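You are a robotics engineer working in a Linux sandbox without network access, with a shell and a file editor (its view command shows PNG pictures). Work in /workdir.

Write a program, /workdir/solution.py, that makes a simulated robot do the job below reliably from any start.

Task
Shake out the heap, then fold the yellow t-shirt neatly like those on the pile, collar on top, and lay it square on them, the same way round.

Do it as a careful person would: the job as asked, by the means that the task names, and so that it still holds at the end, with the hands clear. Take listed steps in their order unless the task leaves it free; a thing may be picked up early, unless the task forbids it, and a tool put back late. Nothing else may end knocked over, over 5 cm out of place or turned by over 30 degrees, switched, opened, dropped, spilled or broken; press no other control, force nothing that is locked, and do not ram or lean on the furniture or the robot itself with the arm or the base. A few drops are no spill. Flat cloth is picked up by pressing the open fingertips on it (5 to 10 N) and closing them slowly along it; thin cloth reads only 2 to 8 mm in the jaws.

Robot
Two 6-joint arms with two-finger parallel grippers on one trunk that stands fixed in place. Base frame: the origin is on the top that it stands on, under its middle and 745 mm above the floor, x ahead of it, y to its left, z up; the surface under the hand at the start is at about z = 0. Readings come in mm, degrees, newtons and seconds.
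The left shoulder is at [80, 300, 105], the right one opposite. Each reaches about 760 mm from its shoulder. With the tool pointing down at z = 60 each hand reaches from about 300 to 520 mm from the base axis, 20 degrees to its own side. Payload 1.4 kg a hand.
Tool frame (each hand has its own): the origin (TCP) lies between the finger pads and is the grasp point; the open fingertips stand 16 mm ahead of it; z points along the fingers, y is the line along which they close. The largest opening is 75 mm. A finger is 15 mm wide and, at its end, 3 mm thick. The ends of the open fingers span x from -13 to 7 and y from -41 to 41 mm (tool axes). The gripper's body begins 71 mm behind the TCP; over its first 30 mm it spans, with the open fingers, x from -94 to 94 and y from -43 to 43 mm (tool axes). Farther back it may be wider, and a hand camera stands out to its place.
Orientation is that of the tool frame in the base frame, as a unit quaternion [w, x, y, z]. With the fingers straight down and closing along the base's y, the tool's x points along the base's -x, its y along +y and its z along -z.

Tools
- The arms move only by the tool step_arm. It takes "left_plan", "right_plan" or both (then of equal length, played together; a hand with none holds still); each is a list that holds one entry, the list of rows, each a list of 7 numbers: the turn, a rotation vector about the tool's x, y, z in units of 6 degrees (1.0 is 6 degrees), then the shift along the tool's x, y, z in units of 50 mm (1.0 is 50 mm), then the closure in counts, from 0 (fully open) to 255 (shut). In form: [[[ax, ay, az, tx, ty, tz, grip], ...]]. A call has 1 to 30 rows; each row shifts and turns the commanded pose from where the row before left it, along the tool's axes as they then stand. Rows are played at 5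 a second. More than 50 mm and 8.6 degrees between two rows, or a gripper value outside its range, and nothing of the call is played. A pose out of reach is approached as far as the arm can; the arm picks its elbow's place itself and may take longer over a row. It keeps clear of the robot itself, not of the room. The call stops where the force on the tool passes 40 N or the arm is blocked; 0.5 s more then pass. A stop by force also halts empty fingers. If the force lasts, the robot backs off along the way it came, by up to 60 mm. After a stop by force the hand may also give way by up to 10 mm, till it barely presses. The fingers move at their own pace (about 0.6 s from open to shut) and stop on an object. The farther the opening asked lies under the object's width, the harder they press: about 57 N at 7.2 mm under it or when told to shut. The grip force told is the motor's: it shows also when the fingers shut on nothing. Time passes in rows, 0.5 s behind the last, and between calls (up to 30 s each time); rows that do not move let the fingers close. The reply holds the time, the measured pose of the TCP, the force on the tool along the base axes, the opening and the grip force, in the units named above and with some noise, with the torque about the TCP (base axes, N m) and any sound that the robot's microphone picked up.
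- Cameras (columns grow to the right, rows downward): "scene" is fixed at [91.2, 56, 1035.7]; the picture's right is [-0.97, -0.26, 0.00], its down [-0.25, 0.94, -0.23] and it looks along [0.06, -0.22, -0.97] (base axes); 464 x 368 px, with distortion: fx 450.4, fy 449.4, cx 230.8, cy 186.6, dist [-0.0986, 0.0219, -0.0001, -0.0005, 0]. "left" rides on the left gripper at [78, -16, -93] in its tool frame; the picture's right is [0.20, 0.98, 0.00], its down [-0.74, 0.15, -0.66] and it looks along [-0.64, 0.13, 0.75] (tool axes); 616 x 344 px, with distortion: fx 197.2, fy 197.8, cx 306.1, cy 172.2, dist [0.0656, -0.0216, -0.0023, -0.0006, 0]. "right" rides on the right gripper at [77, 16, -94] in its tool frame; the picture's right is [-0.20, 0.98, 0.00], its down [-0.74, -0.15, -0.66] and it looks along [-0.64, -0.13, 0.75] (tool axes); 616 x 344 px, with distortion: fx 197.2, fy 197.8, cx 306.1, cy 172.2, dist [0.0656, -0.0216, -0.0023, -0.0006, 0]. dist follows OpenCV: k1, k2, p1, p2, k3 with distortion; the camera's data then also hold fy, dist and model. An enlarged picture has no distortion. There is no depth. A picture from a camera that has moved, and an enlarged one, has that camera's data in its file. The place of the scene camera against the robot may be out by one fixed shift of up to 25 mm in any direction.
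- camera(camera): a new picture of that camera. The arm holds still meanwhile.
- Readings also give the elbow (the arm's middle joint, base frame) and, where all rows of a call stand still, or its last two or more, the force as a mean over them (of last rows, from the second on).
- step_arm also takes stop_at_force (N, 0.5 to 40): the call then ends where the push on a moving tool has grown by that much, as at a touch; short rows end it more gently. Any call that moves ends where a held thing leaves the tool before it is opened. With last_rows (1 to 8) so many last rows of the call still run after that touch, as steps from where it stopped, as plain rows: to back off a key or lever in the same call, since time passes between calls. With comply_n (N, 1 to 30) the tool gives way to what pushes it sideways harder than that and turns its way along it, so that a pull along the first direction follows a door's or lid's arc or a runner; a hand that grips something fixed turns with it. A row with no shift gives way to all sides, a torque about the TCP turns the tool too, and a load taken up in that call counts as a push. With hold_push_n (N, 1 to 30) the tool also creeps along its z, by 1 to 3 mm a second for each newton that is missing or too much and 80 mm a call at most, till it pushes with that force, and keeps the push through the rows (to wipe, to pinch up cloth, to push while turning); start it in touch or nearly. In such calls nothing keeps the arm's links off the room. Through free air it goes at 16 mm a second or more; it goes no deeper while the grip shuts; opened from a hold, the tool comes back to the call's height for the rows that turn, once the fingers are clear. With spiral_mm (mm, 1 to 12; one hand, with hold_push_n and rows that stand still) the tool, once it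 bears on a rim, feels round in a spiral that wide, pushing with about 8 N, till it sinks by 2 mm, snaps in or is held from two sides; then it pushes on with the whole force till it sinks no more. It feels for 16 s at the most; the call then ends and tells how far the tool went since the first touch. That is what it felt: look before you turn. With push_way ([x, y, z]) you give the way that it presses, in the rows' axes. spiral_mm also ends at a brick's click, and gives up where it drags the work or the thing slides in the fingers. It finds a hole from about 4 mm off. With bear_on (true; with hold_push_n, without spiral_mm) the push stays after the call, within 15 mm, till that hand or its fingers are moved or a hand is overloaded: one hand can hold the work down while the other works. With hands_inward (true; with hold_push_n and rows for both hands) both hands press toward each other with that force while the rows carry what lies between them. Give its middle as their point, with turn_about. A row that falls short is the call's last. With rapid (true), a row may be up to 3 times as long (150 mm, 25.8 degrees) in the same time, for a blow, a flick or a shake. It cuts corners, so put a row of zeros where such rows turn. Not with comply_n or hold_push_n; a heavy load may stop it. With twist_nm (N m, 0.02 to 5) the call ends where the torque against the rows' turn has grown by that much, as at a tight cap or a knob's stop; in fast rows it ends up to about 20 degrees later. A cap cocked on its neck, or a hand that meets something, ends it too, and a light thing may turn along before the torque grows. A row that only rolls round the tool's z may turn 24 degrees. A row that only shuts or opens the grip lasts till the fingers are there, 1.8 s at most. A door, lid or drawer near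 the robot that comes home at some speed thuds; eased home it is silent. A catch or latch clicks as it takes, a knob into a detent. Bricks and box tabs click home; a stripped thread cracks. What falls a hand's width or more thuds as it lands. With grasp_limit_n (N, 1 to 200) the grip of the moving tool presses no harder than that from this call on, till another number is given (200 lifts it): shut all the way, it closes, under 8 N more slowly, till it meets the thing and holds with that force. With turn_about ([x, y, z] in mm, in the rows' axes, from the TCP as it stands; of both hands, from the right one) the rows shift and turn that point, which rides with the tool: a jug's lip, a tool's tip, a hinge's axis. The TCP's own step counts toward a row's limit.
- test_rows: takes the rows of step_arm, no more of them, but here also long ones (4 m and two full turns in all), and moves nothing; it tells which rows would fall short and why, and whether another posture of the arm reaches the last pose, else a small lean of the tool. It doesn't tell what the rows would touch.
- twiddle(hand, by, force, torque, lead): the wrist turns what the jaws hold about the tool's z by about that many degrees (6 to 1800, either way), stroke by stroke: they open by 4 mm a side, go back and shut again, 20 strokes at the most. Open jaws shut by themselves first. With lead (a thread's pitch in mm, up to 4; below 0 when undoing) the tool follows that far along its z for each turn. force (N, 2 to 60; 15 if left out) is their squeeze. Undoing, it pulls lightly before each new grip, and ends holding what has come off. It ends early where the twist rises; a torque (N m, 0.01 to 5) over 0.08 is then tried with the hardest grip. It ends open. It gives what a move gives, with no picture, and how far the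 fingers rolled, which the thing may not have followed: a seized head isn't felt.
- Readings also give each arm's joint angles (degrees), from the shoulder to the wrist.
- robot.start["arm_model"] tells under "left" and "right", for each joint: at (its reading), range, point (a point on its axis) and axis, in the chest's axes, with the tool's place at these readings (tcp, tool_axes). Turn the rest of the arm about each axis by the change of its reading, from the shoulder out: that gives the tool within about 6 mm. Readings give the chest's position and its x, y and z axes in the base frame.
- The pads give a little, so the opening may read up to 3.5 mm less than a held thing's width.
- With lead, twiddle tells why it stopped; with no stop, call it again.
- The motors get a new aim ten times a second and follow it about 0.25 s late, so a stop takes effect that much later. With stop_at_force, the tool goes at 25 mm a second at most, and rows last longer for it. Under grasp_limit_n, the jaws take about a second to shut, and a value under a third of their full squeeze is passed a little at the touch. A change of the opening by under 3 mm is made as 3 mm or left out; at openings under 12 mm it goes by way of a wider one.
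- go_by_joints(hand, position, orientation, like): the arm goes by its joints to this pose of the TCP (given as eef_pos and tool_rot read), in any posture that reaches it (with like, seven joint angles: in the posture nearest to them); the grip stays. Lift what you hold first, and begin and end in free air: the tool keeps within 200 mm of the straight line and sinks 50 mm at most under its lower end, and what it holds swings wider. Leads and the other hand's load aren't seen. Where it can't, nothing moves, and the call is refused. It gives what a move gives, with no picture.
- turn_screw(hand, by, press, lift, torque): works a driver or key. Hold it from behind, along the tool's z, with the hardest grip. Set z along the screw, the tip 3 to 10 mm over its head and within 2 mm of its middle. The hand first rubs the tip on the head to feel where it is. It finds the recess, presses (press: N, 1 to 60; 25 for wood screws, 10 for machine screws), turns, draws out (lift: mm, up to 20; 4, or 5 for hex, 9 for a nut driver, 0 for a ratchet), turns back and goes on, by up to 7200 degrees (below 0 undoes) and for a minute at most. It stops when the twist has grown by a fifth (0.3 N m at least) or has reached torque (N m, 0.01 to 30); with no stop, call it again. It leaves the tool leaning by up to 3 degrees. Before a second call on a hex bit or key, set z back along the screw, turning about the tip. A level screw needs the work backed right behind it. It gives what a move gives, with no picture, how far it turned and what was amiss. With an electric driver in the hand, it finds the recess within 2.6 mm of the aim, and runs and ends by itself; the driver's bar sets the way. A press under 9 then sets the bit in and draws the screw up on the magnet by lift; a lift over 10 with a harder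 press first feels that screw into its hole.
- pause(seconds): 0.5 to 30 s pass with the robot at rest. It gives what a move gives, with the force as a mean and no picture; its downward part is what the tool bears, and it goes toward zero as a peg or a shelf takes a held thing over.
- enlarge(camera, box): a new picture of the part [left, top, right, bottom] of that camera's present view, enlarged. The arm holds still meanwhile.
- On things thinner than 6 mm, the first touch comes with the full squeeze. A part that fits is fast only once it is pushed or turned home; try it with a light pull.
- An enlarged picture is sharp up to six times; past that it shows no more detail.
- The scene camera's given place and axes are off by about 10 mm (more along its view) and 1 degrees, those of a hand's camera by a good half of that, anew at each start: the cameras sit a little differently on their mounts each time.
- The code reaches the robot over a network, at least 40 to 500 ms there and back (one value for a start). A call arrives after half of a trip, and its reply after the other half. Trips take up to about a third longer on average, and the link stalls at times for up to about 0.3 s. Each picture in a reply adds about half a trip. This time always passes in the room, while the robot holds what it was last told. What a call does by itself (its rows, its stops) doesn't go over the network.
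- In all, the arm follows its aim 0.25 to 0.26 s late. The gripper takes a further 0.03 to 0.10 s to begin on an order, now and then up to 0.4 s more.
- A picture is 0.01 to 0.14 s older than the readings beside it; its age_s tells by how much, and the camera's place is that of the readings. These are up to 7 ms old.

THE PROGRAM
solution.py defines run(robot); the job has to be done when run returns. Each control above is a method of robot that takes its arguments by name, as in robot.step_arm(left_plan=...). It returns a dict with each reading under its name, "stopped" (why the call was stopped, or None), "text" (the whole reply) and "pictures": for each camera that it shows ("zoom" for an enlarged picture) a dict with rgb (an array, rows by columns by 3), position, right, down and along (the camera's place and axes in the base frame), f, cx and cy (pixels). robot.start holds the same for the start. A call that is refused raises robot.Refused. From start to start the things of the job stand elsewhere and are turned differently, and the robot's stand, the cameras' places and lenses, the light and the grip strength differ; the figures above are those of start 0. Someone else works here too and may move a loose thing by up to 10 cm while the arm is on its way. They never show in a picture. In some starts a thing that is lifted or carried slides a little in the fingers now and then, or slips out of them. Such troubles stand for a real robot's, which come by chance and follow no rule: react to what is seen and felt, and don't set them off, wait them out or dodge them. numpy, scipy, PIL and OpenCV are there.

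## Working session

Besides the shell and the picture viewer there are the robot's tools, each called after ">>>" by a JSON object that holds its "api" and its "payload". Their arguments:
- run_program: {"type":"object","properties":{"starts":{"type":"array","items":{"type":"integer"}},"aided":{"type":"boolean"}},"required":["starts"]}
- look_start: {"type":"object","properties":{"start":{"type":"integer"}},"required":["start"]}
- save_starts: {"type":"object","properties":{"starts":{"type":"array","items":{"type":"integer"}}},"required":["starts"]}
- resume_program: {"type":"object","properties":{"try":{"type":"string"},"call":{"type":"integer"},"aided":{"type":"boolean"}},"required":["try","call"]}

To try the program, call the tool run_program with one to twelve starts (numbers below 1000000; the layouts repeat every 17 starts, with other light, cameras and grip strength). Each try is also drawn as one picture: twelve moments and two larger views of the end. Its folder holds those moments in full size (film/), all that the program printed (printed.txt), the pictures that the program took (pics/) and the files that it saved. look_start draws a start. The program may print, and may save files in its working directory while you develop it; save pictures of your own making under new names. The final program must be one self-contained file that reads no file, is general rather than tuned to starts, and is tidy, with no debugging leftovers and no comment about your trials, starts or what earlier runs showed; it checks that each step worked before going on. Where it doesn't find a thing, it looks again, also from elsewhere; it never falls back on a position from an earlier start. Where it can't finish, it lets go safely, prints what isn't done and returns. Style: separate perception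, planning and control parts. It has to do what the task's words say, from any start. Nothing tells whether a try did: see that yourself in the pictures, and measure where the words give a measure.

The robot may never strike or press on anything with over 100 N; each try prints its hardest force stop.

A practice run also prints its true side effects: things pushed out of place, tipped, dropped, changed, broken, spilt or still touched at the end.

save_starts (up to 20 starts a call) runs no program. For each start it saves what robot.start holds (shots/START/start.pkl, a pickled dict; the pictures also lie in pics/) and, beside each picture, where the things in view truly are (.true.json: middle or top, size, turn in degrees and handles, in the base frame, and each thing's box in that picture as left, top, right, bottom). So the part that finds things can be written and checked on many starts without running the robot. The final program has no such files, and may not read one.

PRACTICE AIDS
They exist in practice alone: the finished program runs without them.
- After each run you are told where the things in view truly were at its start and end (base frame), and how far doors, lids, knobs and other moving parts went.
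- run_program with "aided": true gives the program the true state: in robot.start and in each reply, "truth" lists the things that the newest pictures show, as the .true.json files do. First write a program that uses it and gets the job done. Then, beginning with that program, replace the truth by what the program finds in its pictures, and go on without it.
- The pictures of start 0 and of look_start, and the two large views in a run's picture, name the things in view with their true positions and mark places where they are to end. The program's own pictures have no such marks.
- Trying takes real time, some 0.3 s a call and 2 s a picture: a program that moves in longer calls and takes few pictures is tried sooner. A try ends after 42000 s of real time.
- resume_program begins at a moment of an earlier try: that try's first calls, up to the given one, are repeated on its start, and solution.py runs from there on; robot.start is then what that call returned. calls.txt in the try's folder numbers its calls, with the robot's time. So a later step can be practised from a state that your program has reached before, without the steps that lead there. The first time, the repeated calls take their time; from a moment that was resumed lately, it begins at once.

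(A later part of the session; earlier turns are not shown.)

```bash
cd /workdir; cat src/i_plans.py src/a_head.py
```

```text
from c_reach import *
from g_shirt import *
# =============================================================================
# Planning: grips, and the courses along which the cloth is carried
# =============================================================================
# A move is (grip, course); a course lists the fingertips' x, y and z and how far the cloth has been turned.

CORNER_INSET, OVERHANG, STROKE_ROOM, FOLD_SPANS = 15.0, 15.0, 25.0, (135.0, 150.0, 120.0)
RELEASE_LEAN = 45.0
# Row by row as the fingers shut, the shares that are left of a grip's opening, sweep and roll.
CLOSING = np.array([(1, 1, 1), (0.85, 0.6, 0.4), (0.62, 0.35, 0.2), (0.4, 0.15, 0.05), (0.18, 0.03, 0), (0, 0.01, 0), (0, 0, 0)])
ARC = np.array([(0.08, 0.3), (0.3, 0.62), (0.5, 0.7), (0.7, 0.6), (0.92, 0.22), (1.0, 0.0)])


class Bite(NamedTuple):
    """How far in an edge is gripped, how far the hand dips for it, and the least that its layers read in the jaws."""
    depth: float
    dip: float
    gap: float


HEM, FLANK, PACKET = Bite(26, 1.5, 1.7), Bite(22, 2.0, 1.3), Bite(37, 8.5, 4.5)
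DOUBLE_HEM, DOUBLE_FLANK = Bite(34, 6.0, 2.9), Bite(30, 4.5, 2.9)


class Grip:
    """A pinch whose fingertips come down on both sides of `point` and meet there."""
    sweep, dip, roll, skid, gap = 0.0, 0.0, 0.0, 0.0, EMPTY_GAP

    def __init__(self, point, outward, opening=42.0, slack=(-45, 45)):
        self.point, self.outward, self.opening, self.slack = np.asarray(point, float), unit(outward), opening, slack

    def spins(self, hand):
        heading = bearing(self.point - foot(hand))
        return [heading + wrap(bearing(self.outward) + quarter - heading) for quarter in (90, -90)]

    def sense(self, spin):
        return np.sign(direction(spin + 90) @ self.outward)

    def choices(self, cell, hand, spin):
        sense = self.sense(spin)
        return cell.choices(hand, at_height(self.point, 0.0), spin, self.slack, [-sense * (self.dip + self.roll)],
                            stroke=(sense * self.sweep, sense * self.roll))

    def widening(self, closed):
        """How much farther the fingers must open to pass the edge when the pinch ends in this pose."""
        return obliquity(closed[3] - bearing(self.outward) - 90) if self.sweep else 1.0

    def width(self, closed):
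        return min(self.opening * self.widening(closed), OPEN)

    def closing(self, closed, more_dip=0.0):
        """The poses from where the open fingers come down to where they are shut."""
        sense, sweep = self.sense(closed[3]), self.sweep * self.widening(closed)
        cants = (self.dip + more_dip + self.roll * (1 - CLOSING[:, 2:])) / self.widening(closed)
        poses = stroked(np.tile(closed, (len(CLOSING), 1)), sense * sweep * CLOSING[:, 1:2], sense * (self.dip + self.roll - cants))
        poses[:, :2] -= self.skid * (closed[4:] @ direction(closed[3])) * direction(closed[3])
        return poses + sweep * np.radians(cants[0]) * CLOSING[:, :1] * UP


class Scoop(Grip):
    """A grip that takes all layers at an edge: one finger holds them down, the other sweeps in along the table.

    The hand dips towards the sweeping finger, and rolls farther that way as friction bends the wrist back.
    """
    roll, run_up = 6.0, 11.0

    def __init__(self, edge, outward, bite, slack=(-36, 36)):
        super().__init__(edge - bite.depth * unit(outward), outward, bite.depth + self.run_up, slack)
        self.sweep, self.dip, self.gap = self.opening / 2, bite.dip, bite.gap


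class SlantScoop(Scoop):
    """A scoop that meets its edge aslant, and so must allow for the mm that the fingertips skid for each degree of tilt."""
    run_up, skid = 17.0, 0.25


def by_hand(grips):
    return dict(zip(SIDE, sorted(grips, key=lambda grip: -grip.point[1])))


def tip_grips(cloth, skirt, askew):
    """Pairs of grips at the tips of the outline, the likeliest to be the cuffs first.

    On a heap those are the outermost sharp tips. A shirt that was held `askew`, by a cuff and the opposite corner of the
    hem, lies with its other cuff farthest ahead.
    """
    tips = cloth.tips(45)
    if len(tips) < 2:
        raise Setback("the shirt shows no tips to hold it by")
    sharp = np.array([point for point, _, _ in tips[:max(sum(share < 0.345 for _, _, share in tips), 2)]])
    wanted = sharp[[sharp[:, 1].argmax(), sharp[:, 1].argmin()]]
    if skirt:
        wanted = skirt.place(CUFF * [[1, 1], [1, -1]])
    elif askew:
        far = max((point for point, _, _ in tips), key=lambda point: point[0])
        wanted = [far, max(wanted, key=lambda point: np.linalg.norm(point - far))]
    pairs = [pair for pair in itertools.combinations(tips, 2) if np.linalg.norm(pair[0][0] - pair[1][0]) > 120]
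    pairs.sort(key=lambda pair: cdist(wanted, [pair[0][0], pair[1][0]]).min(1).sum())
    return [by_hand(Grip(point - 11 * outward, outward) for point, outward, _ in pair) for pair in pairs[:5]]


def corner_grip(cloth, frame, side, slack):
    """A grip at a corner of the hem; `slack` is how far the hand may turn towards and away from the flank."""
    corner, down, aside = frame.place([0, side * HALF_WIDTH]), frame.way([-1, 0]), frame.way([0, side])
    near = [tip for tip, _, _ in cloth.tips(25) if np.linalg.norm(tip - corner) < 28]
    corner = near[0] if near else cloth.edge(corner, unit(down + aside))
    flank = cloth.edge(corner - 22 * down, aside, 3.0)
    return Scoop(cloth.edge(flank - 12 * aside, down, 3.0), down, HEM, side * np.array(slack))


def hem_grips(cloth, frame, slack):
    return dict(zip(SIDE, (corner_grip(cloth, frame, side, slack) for side in ((1, -1) if abs(frame.heading) < 120 else (-1, 1)))))


def flank_grips(cloth, frame, side):
    """Grips at both ends of a flank: at the hem and under the sleeve."""
    outward = frame.way([0, side])
    edge = cloth.edge(frame.place([225, side * HALF_WIDTH]), outward, 4.0, 30.0)
    return corner_grip(cloth, frame, side, (45, -45)), Scoop(edge, outward, HEM, (-45, 45))


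def fold_line_grips(cloth, frame, side, inset):
    """Grips at the hem and at the shoulder, on the line along which that side is folded."""
    up = frame.way([1, 0])
    hem = cloth.edge(frame.place([0, side * HEM_FOLD]), -up, 3.0)
    shoulder = cloth.edge(frame.place([407, side * (SIDE_FOLD + 10)]), up, 3.0)
    return Scoop(hem, -up, HEM._replace(depth=21)), Grip(shoulder - inset * up, frame.way([-0.35, side]))


def fold_edge_grips(cloth, frame, side, slack):
    """Grips at both ends of a side's fold; the hands may turn by `slack`."""
    outward, hem = frame.way([0, side]), frame.local(cloth.edge(frame.place([0, side * (HEM_FOLD - 20)]), frame.way([-1, 0])))[0]
    edges = [cloth.edge(frame.place([u, side * fold_line(u)]), outward, 5.0, 30.0) for u in (hem + 13, 380)]
    return by_hand(Scoop(edge, outward, DOUBLE_FLANK, (-slack, slack)) for edge in edges)


def crosswise(frame):
    return abs(frame.heading) > 45


def fold_over(grip, target, z):
    """The move that carries a grip over the line halfway to its target."""
    share, rise = ARC.T[:, :, None]
    way = target - grip.point
    return grip, np.hstack([grip.point + share * way, rise * np.linalg.norm(way) / 2 + share * z, 0 * share])


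def side_fold(cloth, frame, side):
    """The moves that fold in what lies beyond one side's fold line, at the sleeve and nearest to the hem."""
    (u, v), outward, moves = (frame.local(cloth.outline) * [1, side]).T, frame.way([0, side]), []
    beyond = v - fold_line(u)
    for upper in (True, False):
        zone = u > CROSS_FOLD + 15 if upper else u < CROSS_FOLD - 45
        overhang = beyond[zone].max(initial=0)
        if overhang > OVERHANG + 5 * (not upper):
            tip = u[zone & (beyond > overhang - min(40, 0.4 * overhang))]
            at = min((tip.min() + tip.max()) / 2, np.inf if upper else tip.min() + 22)
            edge = cloth.edge(frame.place([at, side * (fold_line(at) + overhang)]), outward)
            grip = Scoop(edge, outward, FLANK._replace(depth=np.clip(0.35 * overhang, FLANK.depth, 27)))
            held = frame.local(grip.point)
            line = min(fold_line(at) + (7 if upper else -3), side * held[1] - 14)
            ahead = (15 if crosswise(frame) else -13) * upper
            moves.append(fold_over(grip, frame.place([held[0] + ahead, 2 * side * line - held[1]]), 13.0))
    return moves


def flanks(cloth, frame, u):
    """The v of both edges of a shirt whose sides are folded in."""
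    edges = frame.local([cloth.edge(frame.place([u, side * fold_line(u)]), frame.way([0, side])) for side in (1, -1)])
    return np.clip(abs(edges[:, 1]), fold_line(u) - 8, fold_line(u) + 14) * [1, -1]


def end_grip(frame, edge, bite, slack):
    """A grip on one side of the folded shirt's lower end; the hand may turn by `slack` to make room for the other."""
    return Scoop(edge, frame.way([-1, 0]), bite, np.sign(frame.local(edge)[1]) * np.array([27, -slack]))


def flank_grip(cloth, frame, side):
    """A grip near the hem that sweeps in aslant over the folded flank."""
    edge = cloth.edge(frame.place([22, side * HEM_FOLD]), frame.way([0, side]), 4.0, 30.0)
    return SlantScoop(edge, frame.way([-1, side]), DOUBLE_FLANK, side * np.array([9, -18]))


def cross_folds(cloth, frame):
    """Pairs of moves that lay the hem over to the shoulders and draw it taut, the best for the shirt's heading first."""
    places = flanks(cloth, frame, 35.0) - [CORNER_INSET, -CORNER_INSET]
    at_hem = [end_grip(frame, cloth.edge(frame.place([0, v]), frame.way([-1, 0])), DOUBLE_HEM, 63) for v in places]
    options = [(at_hem, 7.0, 412.0), ([flank_grip(cloth, frame, side) for side in (1, -1)], 8.0, 402.0)]
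    for grips, spread, hem in options[::-1 if crosswise(frame) else 1]:
        held = frame.local([grip.point for grip in grips])
        half = np.ptp(held[:, 1]) / 2 + spread
        yield [fold_over(grip, frame.place([hem - u, side * half]), 17.0) for grip, u, side in zip(grips, held[:, 0], (1, -1))]


def stacking(cloth, frame, pile, span):
    """The moves that lift the folded shirt by its fold and lay it on the pile, its other face up."""
    middle, places = flanks(cloth, frame, CROSS_FOLD + 45).mean(), (span / 2, -span / 2)
    fold = frame.local([cloth.edge(frame.place([CROSS_FOLD, middle + v]), frame.way([-1, 0])) for v in places])[:, 0].mean()
    held, turn = fold + PACKET.depth, wrap(pile.heading + 180 - frame.heading)
    drop, end = LENGTH - held, held + (CROSS_FOLD - fold) / 2 - 9
    lift = [(*frame.place([held + ahead, middle]), z, 0) for ahead, z in ((8, 35), (55, 125), (80, PILE_TOP + drop + 12))]
    lay = [(*pile.place([end + ahead, 0]), PILE_TOP + z, turn)
           for ahead, z in ((drop + 30, drop + 12), (drop + 26, drop - 38), (0.63 * drop, 0.52 * drop), (50, 50), (0, 18))]
    course = np.vstack([lift, np.linspace(lift[-1], lay[0], 5)[1:-1], lay])
    return [(end_grip(frame, frame.place([fold, middle + v]), PACKET, 45),
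             course + [(*turned([0, v], frame.heading + angle), 0, 0) for angle in course[:, 3]]) for v in places]


def sequence(*stages):
    return {hand: [stage[hand] for stage in stages] for hand in stages[0]}


def pinches(cell, now, grips):
    """For each way round of the hands, the poses in which they can make their grips, as (cost, poses), cheapest first."""
    ways = [[(hand, grip.choices(cell, hand, spin)) for spin in grip.spins(hand)] for hand, grip in grips.items()]
    return [cell.matches(dict(choices), now) for choices in itertools.product(*ways)]


def approach(cell, now, poses, height=135.0):
    """Legs that bring the hands to a little above these poses."""
    for rise in (60, 40):
        up = cell.rows({**now, **poses}, {hand: [p + rise * UP] for hand, p in poses.items()}, (), 80, 20)
        legs = up and cell.route(now, {hand: up[hand][-1] for hand in poses}, height)
        if legs:
            return legs
    raise NoWay(f"no clear path for the {' and '.join(poses)} hand")


def along_course(hand, closed, end, course):
    """Poses along a course, changing evenly from the one at the pinch to the one at its end."""
    travel = np.cumsum(np.linalg.norm(np.diff(np.vstack([closed[:3], course[:, :3]]), axis=0), axis=1))
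    total, poses = course[-1, 3], []
    for (*point, turn), share in zip(course[:-1], travel / travel[-1]):
        heading = bearing(point[:2] - foot(hand))
        spin = (1 - share) * (closed[3] + turn) + share * (end[3] + turn - total)
        lean = (1 - share) * turned(closed[4:], turn) + share * turned(end[4:], turn - total)
        poses.append([*point, np.clip(spin, heading - 104, heading + 104), *lean])
    return np.vstack([on_tips(poses), end])


def leaving(held, way, opening, climb):
    """The poses of a hand that has opened towards one side, has stroked on that way, climbing, and has risen."""
    closing = tool_axes(held)[:, 1]
    ahead = np.r_[np.sign(closing[:2] @ way) * closing[:2], np.zeros(4)]
    return held + opening * (np.c_[[0.5, 0.96, 1.08]] * ahead + abs(closing[2]) / 2 * UP) + np.c_[[1 + climb / 2, 1.5 + climb, 46]] * UP


def corrected(path, grip, course, held):
    """A path that ends where the cloth belongs which is really held, rather than the grip's point."""
    miss, way = np.clip(held - grip.point, -11, 11), unit(course[0, :2] - grip.point)
    shift = np.linspace(miss, turned(miss - 2 * (miss @ way) * way, course[-1, 3]), len(path))
    return path + np.pad(shift, ((0, 0), (0, 4)))


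def landings(cell, hand, grip, closed, course):
    """The choices of poses in which to let go at the end of a course: the mirror image of the pinch is best."""
    *tip, turn = course[-1]
    back = unit(grip.point - course[0, :2])
    sense, skew = grip.sense(closed[3]), round(2 * wrap(closed[3] - bearing(back) - 90, 180))
    lean = closed[4:] + (RELEASE_LEAN - closed[4:] @ back) * back
    return cell.choices(hand, np.array(tip), closed[3] + turn - skew, (min(skew, 0) - 27, max(skew, 0) + 27),
                        sense * np.array([48, 34, 18, 0, -18, -36]), turned(lean, turn), (-sense * STROKE_ROOM, 0.0))


def carries(cell, now, moves, pace):
    """Ways to make one move, or two at once, best first, as (grips, poses at the pinch, paths, courses) by hand."""
    options = []
    for hands in itertools.permutations(SIDE, len(moves)):
        grips, courses = (dict(zip(hands, part)) for part in zip(*moves))
        for found in pinches(cell, now, grips):
            for cost, closed in found[:21:20]:
                choices = {hand: landings(cell, hand, grips[hand], closed[hand], courses[hand]) for hand in hands}
                options += [(cost + more, grips, courses, closed, end) for more, end in cell.matches(choices, now)[:1]]
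    for cost, grips, courses, closed, end in sorted(options, key=lambda option: option[0])[:4]:
        keys = {hand: along_course(hand, closed[hand], end[hand], courses[hand]) for hand in grips}
        paths = cell.rows({**now, **closed}, keys, [-1], pace, 15)
        cell.last_cost = cost  # DEV
        if paths:
< truncated lines 280-324 >
...spins = cell, span, spins

    def pair(self, middle, z, turn=0.0):
        return {hand: holding(hand, middle + side * self.span / 2 * direction(90 + turn), z, self.spins[hand] + turn,
                              side != self.cell.open_side) for hand, side in SIDE.items()}

    def aside(self, widest=0.0):
        """The y of the hands' middle that keeps them from under the shelf."""
        return self.cell.open_side * max(widest / 2 - 118, self.span / 2 - 110)

    def aloft(self, x, z, widest=0.0):
        return self.pair([x, self.aside(widest)], z)

    def laying(self, now, lay):
        """Paths that shake the cloth, lower its edge to the table, and lay it out by drawing the hands back."""
        side = self.cell.open_side
        shaking = [self.aloft(575, z) for z in (max(lay.length, 370), 460) * lay.shakes]
        for more, inward in ((0, 0), (15, 0), (15, 15), (30, 15), (50, 25), (80, 35)):
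            x, stages = lay.x + more, []
            for ahead, z in ((620, max(lay.length + 35, 400)), (620, lay.length + 14), (620 - lay.sweep, lay.length - 18),
                             (min(x + 200, 770 - lay.sweep - 0.85 * lay.length), 158), (x + 55, 42), (x, 4)):
                y = lay.y - inward + (ahead - x) * np.tan(np.radians(lay.slant))
                y = max(y, side * self.aside()) if z > 295 else y
                stages.append(self.pair([ahead, side * y], z, side * lay.slant))
            paths = self.cell.rows(now, sequence(*shaking, *stages), (), [120] * len(shaking) + [25, 40, 35] + [lay.pace] * 3, 24)
            if paths:
                return paths
        raise Setback("no way to lay the shirt down")


def draping(cell, now, hand):
    """A path that draws cloth which hangs from one hand across the middle of the table, towards that hand's side."""
    side = SIDE[hand]
    for top in (300, 220, 150):
        keys = [holding(hand, np.array([x, y * side]), z, now[hand][3], side != cell.open_side)
                for x, y, z in ((400, 60, top), (360, -110, top), (340, 120, 130), (340, 250, 6))]
        paths = cell.rows(now, {hand: keys}, (), 60, 20)
        if paths:
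            return paths
    raise NoWay("no way to lay the shirt down")


def lifts(cell, now, grips, widest):
    """Ways to hold the cloth up by two grips, best first, as (grips, poses at the pinch, paths, hang)."""
    between = grips["left"].point - grips["right"].point
    middle, turn = grips["left"].point - between / 2, wrap(90 - bearing(between))
    options = []
    for found in pinches(cell, now, grips):
        ranked = []
        for cost, closed in found:
            spins = {hand: np.clip(closed[hand][3] + turn, -35 * side - 85, -35 * side + 85) for hand, side in SIDE.items()}
            ranked.append((cost + sum(((spins[hand] - closed[hand][3] - turn) / 60)**2 for hand in SIDE), closed, spins))
        options += sorted(ranked, key=lambda option: option[0])[:25:8]
    for _, closed, spins in sorted(options, key=lambda option: option[0])[:8]:
        hang = Hang(cell, max(np.linalg.norm(between) + (-15 if widest else 10), 180), spins)
        raised = {hand: p + 55 * UP for hand, p in closed.items()}
        for x, z in ((480, 255), (410, 145)):
            places = np.linspace([*middle, 55, -turn], [x, middle[1] / 2, z, -turn / 3], 2 + int(abs(turn) / 40))[1:]
            stages = [hang.pair(place[:2], *place[2:]) for place in places]
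            paths = cell.rows(closed, sequence(raised, *stages, hang.aloft(535, 330), hang.aloft(565, HANG_HEIGHT, widest)),
                              (), 85, 22)
            if paths:
                yield grips, closed, paths, hang


# =============================================================================
# Planning: poses for looking and for being seen
# =============================================================================

PILE_RADIUS = 150.0


def park_pose(hand):
    return pose([450.0, 310.0 * SIDE[hand]], 120.0, 0.0, 68.0)


def showing_pose(cell, hand, tip, lean_bearing, camera, other):
    """A pose that shows the fingertips to the camera past the gripper's body, or None."""
    heading = bearing(tip[:2] - foot(hand))
    grid = np.array([(heading + spin, heading + way, size) for spin in range(-90, 91, 30) for way in range(-160, 161, 20)
                     for size in range(30, 81, 8)])
    poses = on_tips(np.c_[np.tile(tip, (len(grid), 1)), grid[:, 0], (grid[:, 2] * direction(grid[:, 1])).T])
    sight = np.einsum("nij,i->nj", tool_axes(poses), unit(camera - tip))
    clear = np.degrees(np.arccos(-sight[:, 2])) > np.where(sight[:, 0] < -0.2, 62, 50)
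    lowest = (cell.obstacle(hand, poses)[0][:, 3:8, 2] - BALL_RADII[3:8]).min(1)
    fine = clear & (lowest > tip[2] + 25) & (cell.strain(hand, poses, other) < 0.5)
    fine &= cell.strain(hand, poses - 65 * UP, other) < 0.5
    cost = grid[:, 2] / 20 + abs(grid[:, 1] - heading - lean_bearing) / 50 + abs(grid[:, 0] - heading) / 120
    return poses[fine][cost[fine].argmin()] if fine.any() else None


def camera_angles(cell, hand, poses, points):
    """For each pose, the lines from the hand's camera to the points, and how far down and aside they lie in its view."""
    sights = points - cell.obstacle(hand, poses)[0][:, None, CAMERA_BALL]
    x, y, z = np.moveaxis(sights @ tool_axes(poses), -1, 0)
    return sights, np.degrees(np.arctan2(0.2 * SIDE[hand] * y - x, z)), np.degrees(np.arctan2(abs(y), np.hypot(x, z)))


def viewing_poses(cell, hand, point, radius, other):
    """Poses in which the hand's camera has a circle in view beyond the fingertips, the steepest view first."""
    heading = bearing(point - foot(hand))
    grid = np.reshape(np.meshgrid(range(-150, 101, 50), range(-150, 151, 50), (170, 230, 290, 350), range(-90, 91, 45),
                                  range(0, 61, 15), range(-30, 31, 15)), (6, -1)).T
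    poses = np.c_[point + turned(grid[:, :2], heading), grid[:, 2], heading + grid[:, 3], turned(grid[:, 4:], heading)]
    poses = poses[cell.strain(hand, poses, other) < 0.2]
    sights, down, aside = camera_angles(cell, hand, poses, at_height(point + radius * direction(np.arange(0, 360, 45)).T, PILE_TOP))
    beyond = np.maximum.reduce([2 * (2 - down), down - 42, aside - 44, 0 * down]).max(1)
    middle = sights.mean(1)
    return poses[np.argsort(np.hypot(*middle[:, :2].T) / -middle[:, 2] + beyond / 8)][:30:3]


def survey_poses(cell, hand, now, points, outward, count):
    """A tour of poses, as unlike as can be, from which the hand's camera looks down on a corner of the shirt's edge."""
    poses = np.random.default_rng(0).uniform([130, -220, 80, -105, -45, -45], [570, 360, 190, 105, 45, 45], (8000, 6))
    poses[:, 1] *= SIDE[hand]
    poses[:, 3] += np.degrees(np.arctan2(*(poses[:, :2] - foot(hand)).T[::-1]))
    poses = poses[cell.strain(hand, poses, cell.obstacle(OTHER[hand], now[OTHER[hand]])) == 0]
    sights, down, aside = camera_angles(cell, hand, poses, points)
    shown = (down > 2) & (down < np.where(aside > 28, 75, 35)) & (aside < 52)
    shown &= np.linalg.norm(sights, axis=-1) < -2.2 * sights[..., 2]
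    worth = np.linalg.eigvalsh(np.einsum("np,pi,pj->nij", shown, outward[:, :2], outward[:, :2])) @ [1.0, 0.1]
    poses = poses[np.argsort(-worth)[:np.clip((worth > 12).sum(), 60, 300)]]
    angles = joint_angles(hand, poses[:, :3], tool_axes(poses))[0]
    apart, chosen, tour = cdist(angles, angles), [0], [0]
    while len(chosen) < count:
        chosen.append(apart[chosen].min(0).argmax())
    while len(tour) < count:
        tour.append(min(set(chosen) - set(tour), key=apart[tour[-1]].item))
    return poses[tour]


# =============================================================================
# Planning: sliding the pile
# =============================================================================

BOARD, GYRATION = np.array([270.0, 220.0]), 115.0
STAND_OFF, PUSH_CANTS, PUSH_LENGTH, PUSH_LAG = 35.0, (24.0, 17.0, 10.0), 190.0, 8.0


def pile_places(cloth, pile):
    """Places beside the folded shirt to which the pile could be slid, best first."""
    side = np.sign(pile.place(FOLDED_MIDDLE)[1] - cloth.centre[1])
    heading = pile.heading - np.clip(wrap(pile.heading + 4, 180), -24, 24)
    corners = FOLDED_MIDDLE + BOARD / 2 * [[1, 1], [1, -1], [-1, 1], [-1, -1]]
    for turn, ahead, room in itertools.product((0, 15, -15), (0, 30, -30), (15, 50)):
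        x = 390 + 25 * direction(heading)[0] + ahead
        breadth = abs(Frame([x, 0], heading + turn, FOLDED_MIDDLE).place(corners)[:, 1]).max()
        yield Frame([x, side * ((cloth.outline[:, 1] * side).max() + breadth + room)], heading + turn, FOLDED_MIDDLE)


def slide_corner(start, goal):
    """Where the pile's middle turns on its way round the front of the arm's foot."""
    ends = [frame.place(FOLDED_MIDDLE) for frame in (start, goal)]
    outer = max(ends, key=lambda point: abs(point[1]))
    return np.array([np.clip(290.0, outer[0], max(ends[0][0], ends[1][0])), outer[1]])


def gliding(cell, hand, tips, spins, cants):
    """Poses that take the fingertips through these points, one pose a row, in the easiest of several ways.

    Each way has its own list of spins, one for each point, and its own cant.
    """
    options = []
    for way, cant in zip(spins, cants):
        found = [cell.choices(hand, tip, spin, cants=[cant]) for tip, spin in zip(tips, way)]
        if all(len(poses) for poses, _ in found):
            options.append((sum(costs[0] for _, costs in found), np.array([poses[0, 0] for poses, _ in found])))
    if not options:
        raise NoWay("no way to slide the pile")
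    keys = min(options, key=lambda option: option[0])[1]
    rows = np.r_[0, np.cumsum(spacing({hand: keys}, 15.0, 5.0) + 1e-6)]
    ticks = np.r_[0.0, 0.08, 0.16, 0.28, 0.5, np.linspace(min(1, rows[-1]), rows[-1], 1 + int(rows[-1]))]
    return resample(keys, np.interp(ticks, rows, range(len(keys))))


def dragging(cell, hand, start, goal):
    """Poses that press on the pile's middle and take it from one frame to another."""
    first, corner, last = start.place(FOLDED_MIDDLE), slide_corner(start, goal), goal.place(FOLDED_MIDDLE)
    travel = np.r_[0, np.cumsum(np.linalg.norm(np.diff([first, corner, last], axis=0), axis=1) + 1e-6)]
    shares = np.linspace(0, 1, 2 + int(travel[-1] / 45))
    points = resample(np.array([first, corner, last]), np.interp(shares * travel[-1], travel, range(3)))
    spins = bearing(points.mean(0) - foot(hand)) + np.c_[-60:61:30] + (shares - 0.5) * wrap(goal.heading - start.heading)
    return gliding(cell, hand, at_height(points, PILE_TOP), spins, np.zeros(5))


def heading_after(heading, lever, shift):
    """The board's heading once a fingertip at that lever from its middle has pushed it by `shift`."""
    for _ in range(12):
        heading += np.degrees(turned(lever, heading + 90) @ shift / 12 / (GYRATION**2 + lever @ lever))
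    return heading


def passes_foot(start, goal):
    """Whether the board keeps off the plate of the arm's foot on the straight way between two frames."""
    first, last = start.place(FOLDED_MIDDLE), goal.place(FOLDED_MIDDLE)
    corners = [(96.0, y * np.sign(last[1])) for y in (200, 300, 400)]
    frames = [Frame(first + share * (last - first), start.heading + share * wrap(goal.heading - start.heading))
              for share in np.linspace(0, 0.9, 19)]
    return all((abs(frame.local(corners)) - BOARD / 2).max(1).min() > 22 for frame in frames)


def waypoint(pile, home):
    """The frame to which the pile is pushed next: its home, or a place ahead of that on the way round the arm's foot."""
    x, y = home.place(FOLDED_MIDDLE)
    if abs(pile.place(FOLDED_MIDDLE)[1]) > abs(y) - 40:
        return home
    goals = [Frame([x + ahead, y], home.heading, FOLDED_MIDDLE) for ahead in range(0, 260, 10)]
    return next((goal for goal in goals if passes_foot(pile, goal)), goals[-1])


def push_stroke(pile, target):
    """The fingertips' points and headings for one push on the board's edge towards a frame, and where that leaves the pile."""
    way = pile.local(target.place(FOLDED_MIDDLE)) - FOLDED_MIDDLE
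    side = 90 * round(bearing(way) / 90)
    inward, length = direction(side), np.linalg.norm(way)
    length /= np.ceil(length / PUSH_LENGTH)
    goal = Frame(pile.place(FOLDED_MIDDLE + length * direction(np.clip(bearing(way), side - 25, side + 25))),
                 pile.heading + np.clip(wrap(target.heading - pile.heading), -length / 9, length / 9), FOLDED_MIDDLE)
    contacts = FOLDED_MIDDLE - inward * BOARD / 2 + np.c_[-72:73:4] * direction(side + 90)
    contact = min(contacts, key=lambda contact: abs(
        heading_after(pile.heading, contact - FOLDED_MIDDLE, goal.place(contact) - pile.place(contact)) - goal.heading))
    points = np.vstack([pile.place(contact - STAND_OFF * inward), np.linspace(pile.place(contact), goal.place(contact + PUSH_LAG * inward), 4)])
    return points, side + np.r_[pile.heading, np.linspace(pile.heading, goal.heading, 4)], goal


def pushing(cell, hands, points, headings):
    """The first of the hands that can make a push with its fingertips ahead of its body, and its poses."""
    for cant, hand in itertools.product(PUSH_CANTS, hands):
        arm = bearing(points.mean(0) - foot(hand))
        spins = [headings - headings[2] + arm + wrap(headings[2] + quarter - arm) for quarter in (-90, 90)]
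        with contextlib.suppress(NoWay):
            return hand, gliding(cell, hand, at_height(points, 0.0), spins, (cant, -cant))
    raise NoWay("no way to push the pile")
"""Shake out a heaped t-shirt, fold it, and lay it on the pile of folded shirts.

Lengths are in mm and angles in degrees, in the robot's base frame.
"""
import contextlib
import itertools
import re
from typing import NamedTuple

import cv2
import numpy as np
from scipy import ndimage
from scipy.optimize import least_squares
from scipy.spatial.distance import cdist
from scipy.spatial.transform import Rotation

SIDE = {"left": 1.0, "right": -1.0}
OTHER = {"left": "right", "right": "left"}
V = {}  # DEV


class Setback(Exception):
    """A step did not have the effect that it should have had."""


class NoWay(Setback):
    """A step was not begun, because the arms cannot make it."""


class Missed(Setback):
    """The fingers came up empty, and the cloth lies as before."""


class Slipped(Setback):
    """Cloth has left the fingers that held it."""


class Untidy(Setback):
    """The cloth has not taken the shape that a fold should give it."""


class Bumped(Setback):
    """A move was stopped by force."""


def unit(v):
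    v = np.asarray(v, float)
    return v / max(np.linalg.norm(v), 1e-9)


def direction(angle):
    return np.array([np.cos(np.radians(angle)), np.sin(np.radians(angle))])


def bearing(v):
    return float(np.degrees(np.arctan2(v[1], v[0])))


def wrap(angle, period=360.0):
    return (angle + period / 2) % period - period / 2


def turned(points, angle):
    c, s = direction(angle)
    return np.asarray(points, float) @ np.array([[c, s], [-s, c]])
```

```bash
cd /workdir; sed -n 275,330p src/i_plans.py; cat src/g_shirt.py
```

```text
    for cost, grips, courses, closed, end in sorted(options, key=lambda option: option[0])[:4]:
        keys = {hand: along_course(hand, closed[hand], end[hand], courses[hand]) for hand in grips}
        paths = cell.rows({**now, **closed}, keys, [-1], pace, 15)
        cell.last_cost = cost  # DEV
        if paths:
            yield grips, closed, paths, courses


# =============================================================================
# Planning: holding the shirt up and laying it out
# =============================================================================

HANG_HEIGHT = 455.0


class Lay(NamedTuple):
    """How cloth that hangs `length` from the hands is laid out; y and slant count towards the pile's side."""
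    length: float
    x: float
    y: float
    stroke: float
    slant: float = 0.0
    shakes: int = 0
    sweep: float = 50.0
    pace: float = 55.0
    widest: float = 0.0


BY_CUFFS = Lay(280, 220, 20, stroke=120, shakes=2, pace=70, widest=490)
BY_HEM = Lay(400, 175, 0, stroke=170, slant=5.0)
BY_FLANK = Lay(330, 200, 10, stroke=170)
BY_FOLD_LINE = Lay(228, 243, 8, stroke=150, sweep=180)
BY_FOLD = Lay(200, 248, 10, stroke=170, sweep=190)


def holding(hand, xy, z, spin, under_shelf):
    """A pose for holding cloth: the higher and farther out it is, the more the tool leans."""
    heading, radius = bearing(xy - foot(hand)), np.linalg.norm(xy - foot(hand))
    lean = np.interp(z, [0, 140, 330, 460], [np.interp(radius, [160, 280, 520, 650], [-12, 16, 16, 45]), 45, 85, 100])
    if under_shelf:
        heading = np.interp(z, [200, 400], [heading, SIDE[hand] * np.interp(xy[1] * SIDE[hand], [-50, 120], [-15, 20])])
    roll = np.interp(z, [100, 350], [100, 70 if under_shelf else 103])
    return on_tips([*xy, z, heading + np.clip(spin - heading, -roll, roll), *(lean * direction(heading))])


class Hang:
    """Both hands holding the cloth, their fingertips `span` apart."""

    def __init__(self, cell, span, spins):
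        self.cell, self.span, self.spins = cell, span, spins

    def pair(self, middle, z, turn=0.0):
        return {hand: holding(hand, middle + side * self.span / 2 * direction(90 + turn), z, self.spins[hand] + turn,
                              side != self.cell.open_side) for hand, side in SIDE.items()}

    def aside(self, widest=0.0):
from b_sight import *
# =============================================================================
# Perception: the shirt's shape
# =============================================================================
# Points of a shirt are (u, v): u runs from the hem to the collar, v across from the middle.

LENGTH, HALF_WIDTH = 437.0, 159.0
HALF_OUTLINE = np.array([(0, HALF_WIDTH), (257, HALF_WIDTH), (255, 201), (333, 243), (392, 139), (426, 61), (LENGTH, 50),
                         (426, 28), (423, 0)])
FLOWER, CUFF, EDGE_HEIGHT = np.array([290.0, 0.0]), np.array([300.0, 240.0]), 3.0
SIDE_FOLD, HEM_FOLD, CROSS_FOLD, PILE_TOP = 86.0, 75.0, 210.0, 50.0
FOLDED_MIDDLE, FOLDED_SIZE = np.array([(CROSS_FOLD + LENGTH) / 2, 0.0]), np.array([LENGTH - CROSS_FOLD, 188.0])


class Frame:
    """A place and a heading on the table."""

    def __init__(self, point, heading, local=(0.0, 0.0)):
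        self.origin, self.heading = point - turned(local, heading), float(heading)

    def place(self, points):
        return self.origin + turned(points, self.heading)

    def local(self, points):
        return turned(np.asarray(points) - self.origin, -self.heading)

    def way(self, local):
        return unit(turned(local, self.heading))


def fold_line(u):
    """The v of a side's fold: inside the pile's edge, and more so at the hem, since the cloth spreads when it is turned over."""
    return np.interp(u, [0, 280], [HEM_FOLD, SIDE_FOLD])


def pattern(sides=(), start=0.0, end=LENGTH, line=fold_line):
    """Points round a shirt whose `sides` (1, -1) are folded in, and of which u = `start` to `end` is left."""
    mask = np.zeros((500, 460), np.uint8)
    cv2.fillPoly(mask, [(np.vstack([HALF_OUTLINE, HALF_OUTLINE[::-1] * [1, -1]]) + [10, 250]).astype(np.int32)], 1)
    mask[:, :int(start) + 10] = mask[:, int(end) + 11:] = 0
    for side in sides:
        mask[(np.arange(500)[:, None] - 250) * side > line(np.arange(460) - 10)] = 0
    return cv2.findContours(mask, cv2.RETR_EXTERNAL, cv2.CHAIN_APPROX_NONE)[0][0][::8, 0] - [10.0, 250.0]


FOLDED = pattern((1, -1), CROSS_FOLD)
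PILED = FOLDED_MIDDLE + 0.96 * (pattern((1, -1), CROSS_FOLD, line=lambda u: FOLDED_SIZE[1] / 2 + 0 * u) - FOLDED_MIDDLE)
SKIRT = pattern()[pattern()[:, 0] < 220]


def match(patch, points, guess, shift=80, turn=25, pivot=None):
    """The frame near `guess` that lays a pattern's points on the outline, and the share of them that lie on it."""
    middle = points.mean(0) if pivot is None else pivot
    steps = np.arange(-shift, shift + 1, 10.0)
    places = guess.place(middle) + np.stack(np.meshgrid(steps, steps), -1).reshape(-1, 2)
    trials = []
    for heading in guess.heading + np.arange(-turn, turn + 1, 5.0):
        laid = places[:, None] + turned(points - middle, heading)
        score = np.where(lookup(patch.seen, laid), np.exp(-(lookup(patch.inside, laid) / 12)**2), 0.5).mean(1)
        trials.append((score.max(), *places[score.argmax()], heading))

    def misses(values):
        cells = Frame(values[:2], values[2], middle).place(shown) - MAP_ORIGIN
        return ndimage.map_coordinates(patch.inside, cells.T, float, order=1, mode="nearest")

    values = np.array(max(trials)[1:])
    shown = points[lookup(patch.seen, Frame(values[:2], values[2], middle).place(points))]
    if len(shown) < len(points) / 4:
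        return guess, 0.0
    values = least_squares(misses, values, loss="cauchy", f_scale=6.0, x_scale=[3.0, 3.0, 1.0]).x
    return Frame(values[:2], wrap(values[2]), middle), float((abs(misses(values)) < 10).mean())


def has_seam(cloth, frame):
    """Whether a darker line runs along the edge that the frame takes for the hem."""
    edge = np.array([cloth.edge(frame.place([0, v]), frame.way([-1, 0]), 3.0, 25.0) for v in range(-130, 131, 10)])
    points = edge[:, None, None] + turned(np.stack(np.meshgrid(range(2, 32), range(-4, 5, 2)), -1), frame.heading)
    green = cv2.GaussianBlur(cloth.rgb[..., 1].astype(np.float32), (0, 0), 0.8)
    shade = ndimage.map_coordinates(green, np.moveaxis(points - MAP_ORIGIN, -1, 0), order=1).mean(1)
    dips = np.minimum(shade[:, :-8], shade[:, 8:]) / np.maximum(shade[:, 4:-4], 1) - 1
    return np.median(ndimage.maximum_filter1d(dips, 3, axis=1), 0).max() > 0.04


def find_skirt(cloth, guess):
    """The frame of a shirt whose hem and lower flanks lie flat, or None."""
    found = [match(cloth, SKIRT, guess, 40, 10)]
    found += [match(cloth, SKIRT, Frame(cloth.centre, heading, SKIRT.mean(0)), 180, 45) for heading in range(0, 360, 90)]
    found = [(frame, fit) for frame, fit in found if fit > 0.7 and lookup(cloth.inside, frame.place(SKIRT.mean(0))) > 40]
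    return max(found, key=lambda one: one[1] + 0.35 * has_seam(cloth, one[0]))[0] if found else None


def without_corner(points, side):
    return points[(points[:, 0] > 180) | (points[:, 1] * side < 0)]


def has_corner(cloth, frame, side):
    """Whether the hem's corner on that side lies spread out."""
    return lookup(cloth.inside, frame.place([(22, side * (HALF_WIDTH - 27)), (80, side * (HALF_WIDTH - 21))])).min() > 0


def flat_edge(cloth, frame):
    """Points on the outline of the shirt's lower part, which lies flat, and the outward directions there."""
    outline = ndimage.gaussian_filter1d(cloth.outline, 2, axis=0, mode="wrap")
    (u, v), chosen = frame.local(outline).T, ndimage.minimum_filter1d(lookup(cloth.seen, outline), 20, mode="wrap")
    hem, flank = (abs(u) < 15) & (abs(v) < HALF_WIDTH - 15), (abs(abs(v) - HALF_WIDTH) < 12) & (u > 15) & (u < 160)
    chosen = np.flatnonzero(chosen & (hem | flank))[::6]
    outward = turned(np.where(hem[:, None], [-1, 0], np.sign(v)[:, None] * [0, 1]), frame.heading)
    return at_height(outline[chosen], EDGE_HEIGHT), at_height(outward[chosen], 0.0)


def patch_in(view, colour, z):
    """The area and the middle of the patch of that colour, taken to lie at height z."""
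    try:
        top = Cloth([TableMap([view], z)], colour)
    except Setback:
        return 0.0, None
    return top.area, top.centre


def folded_frame(top, guess=None):
    """The frame of a folded shirt that lies face up, by its outline and its print or a guess, and how well it fits."""
    if top.flower is not None:
        return match(top, PILED, Frame(top.flower, 0.0, FLOWER), 10, 180, FLOWER)
    if guess is None:
        raise Setback("the print of the folded shirt does not show")
    return match(top, PILED, Frame(top.centre, guess.heading, FOLDED_MIDDLE), 20, 30)


def margins(top, pile):
    """By how much a shirt reaches beyond the pile's fold, first flank, collar and second flank."""
    low, high = np.percentile(pile.local(top.outline), [2, 98], axis=0) - np.percentile(PILED, [2, 98], axis=0)
    return np.r_[-low, high]
```

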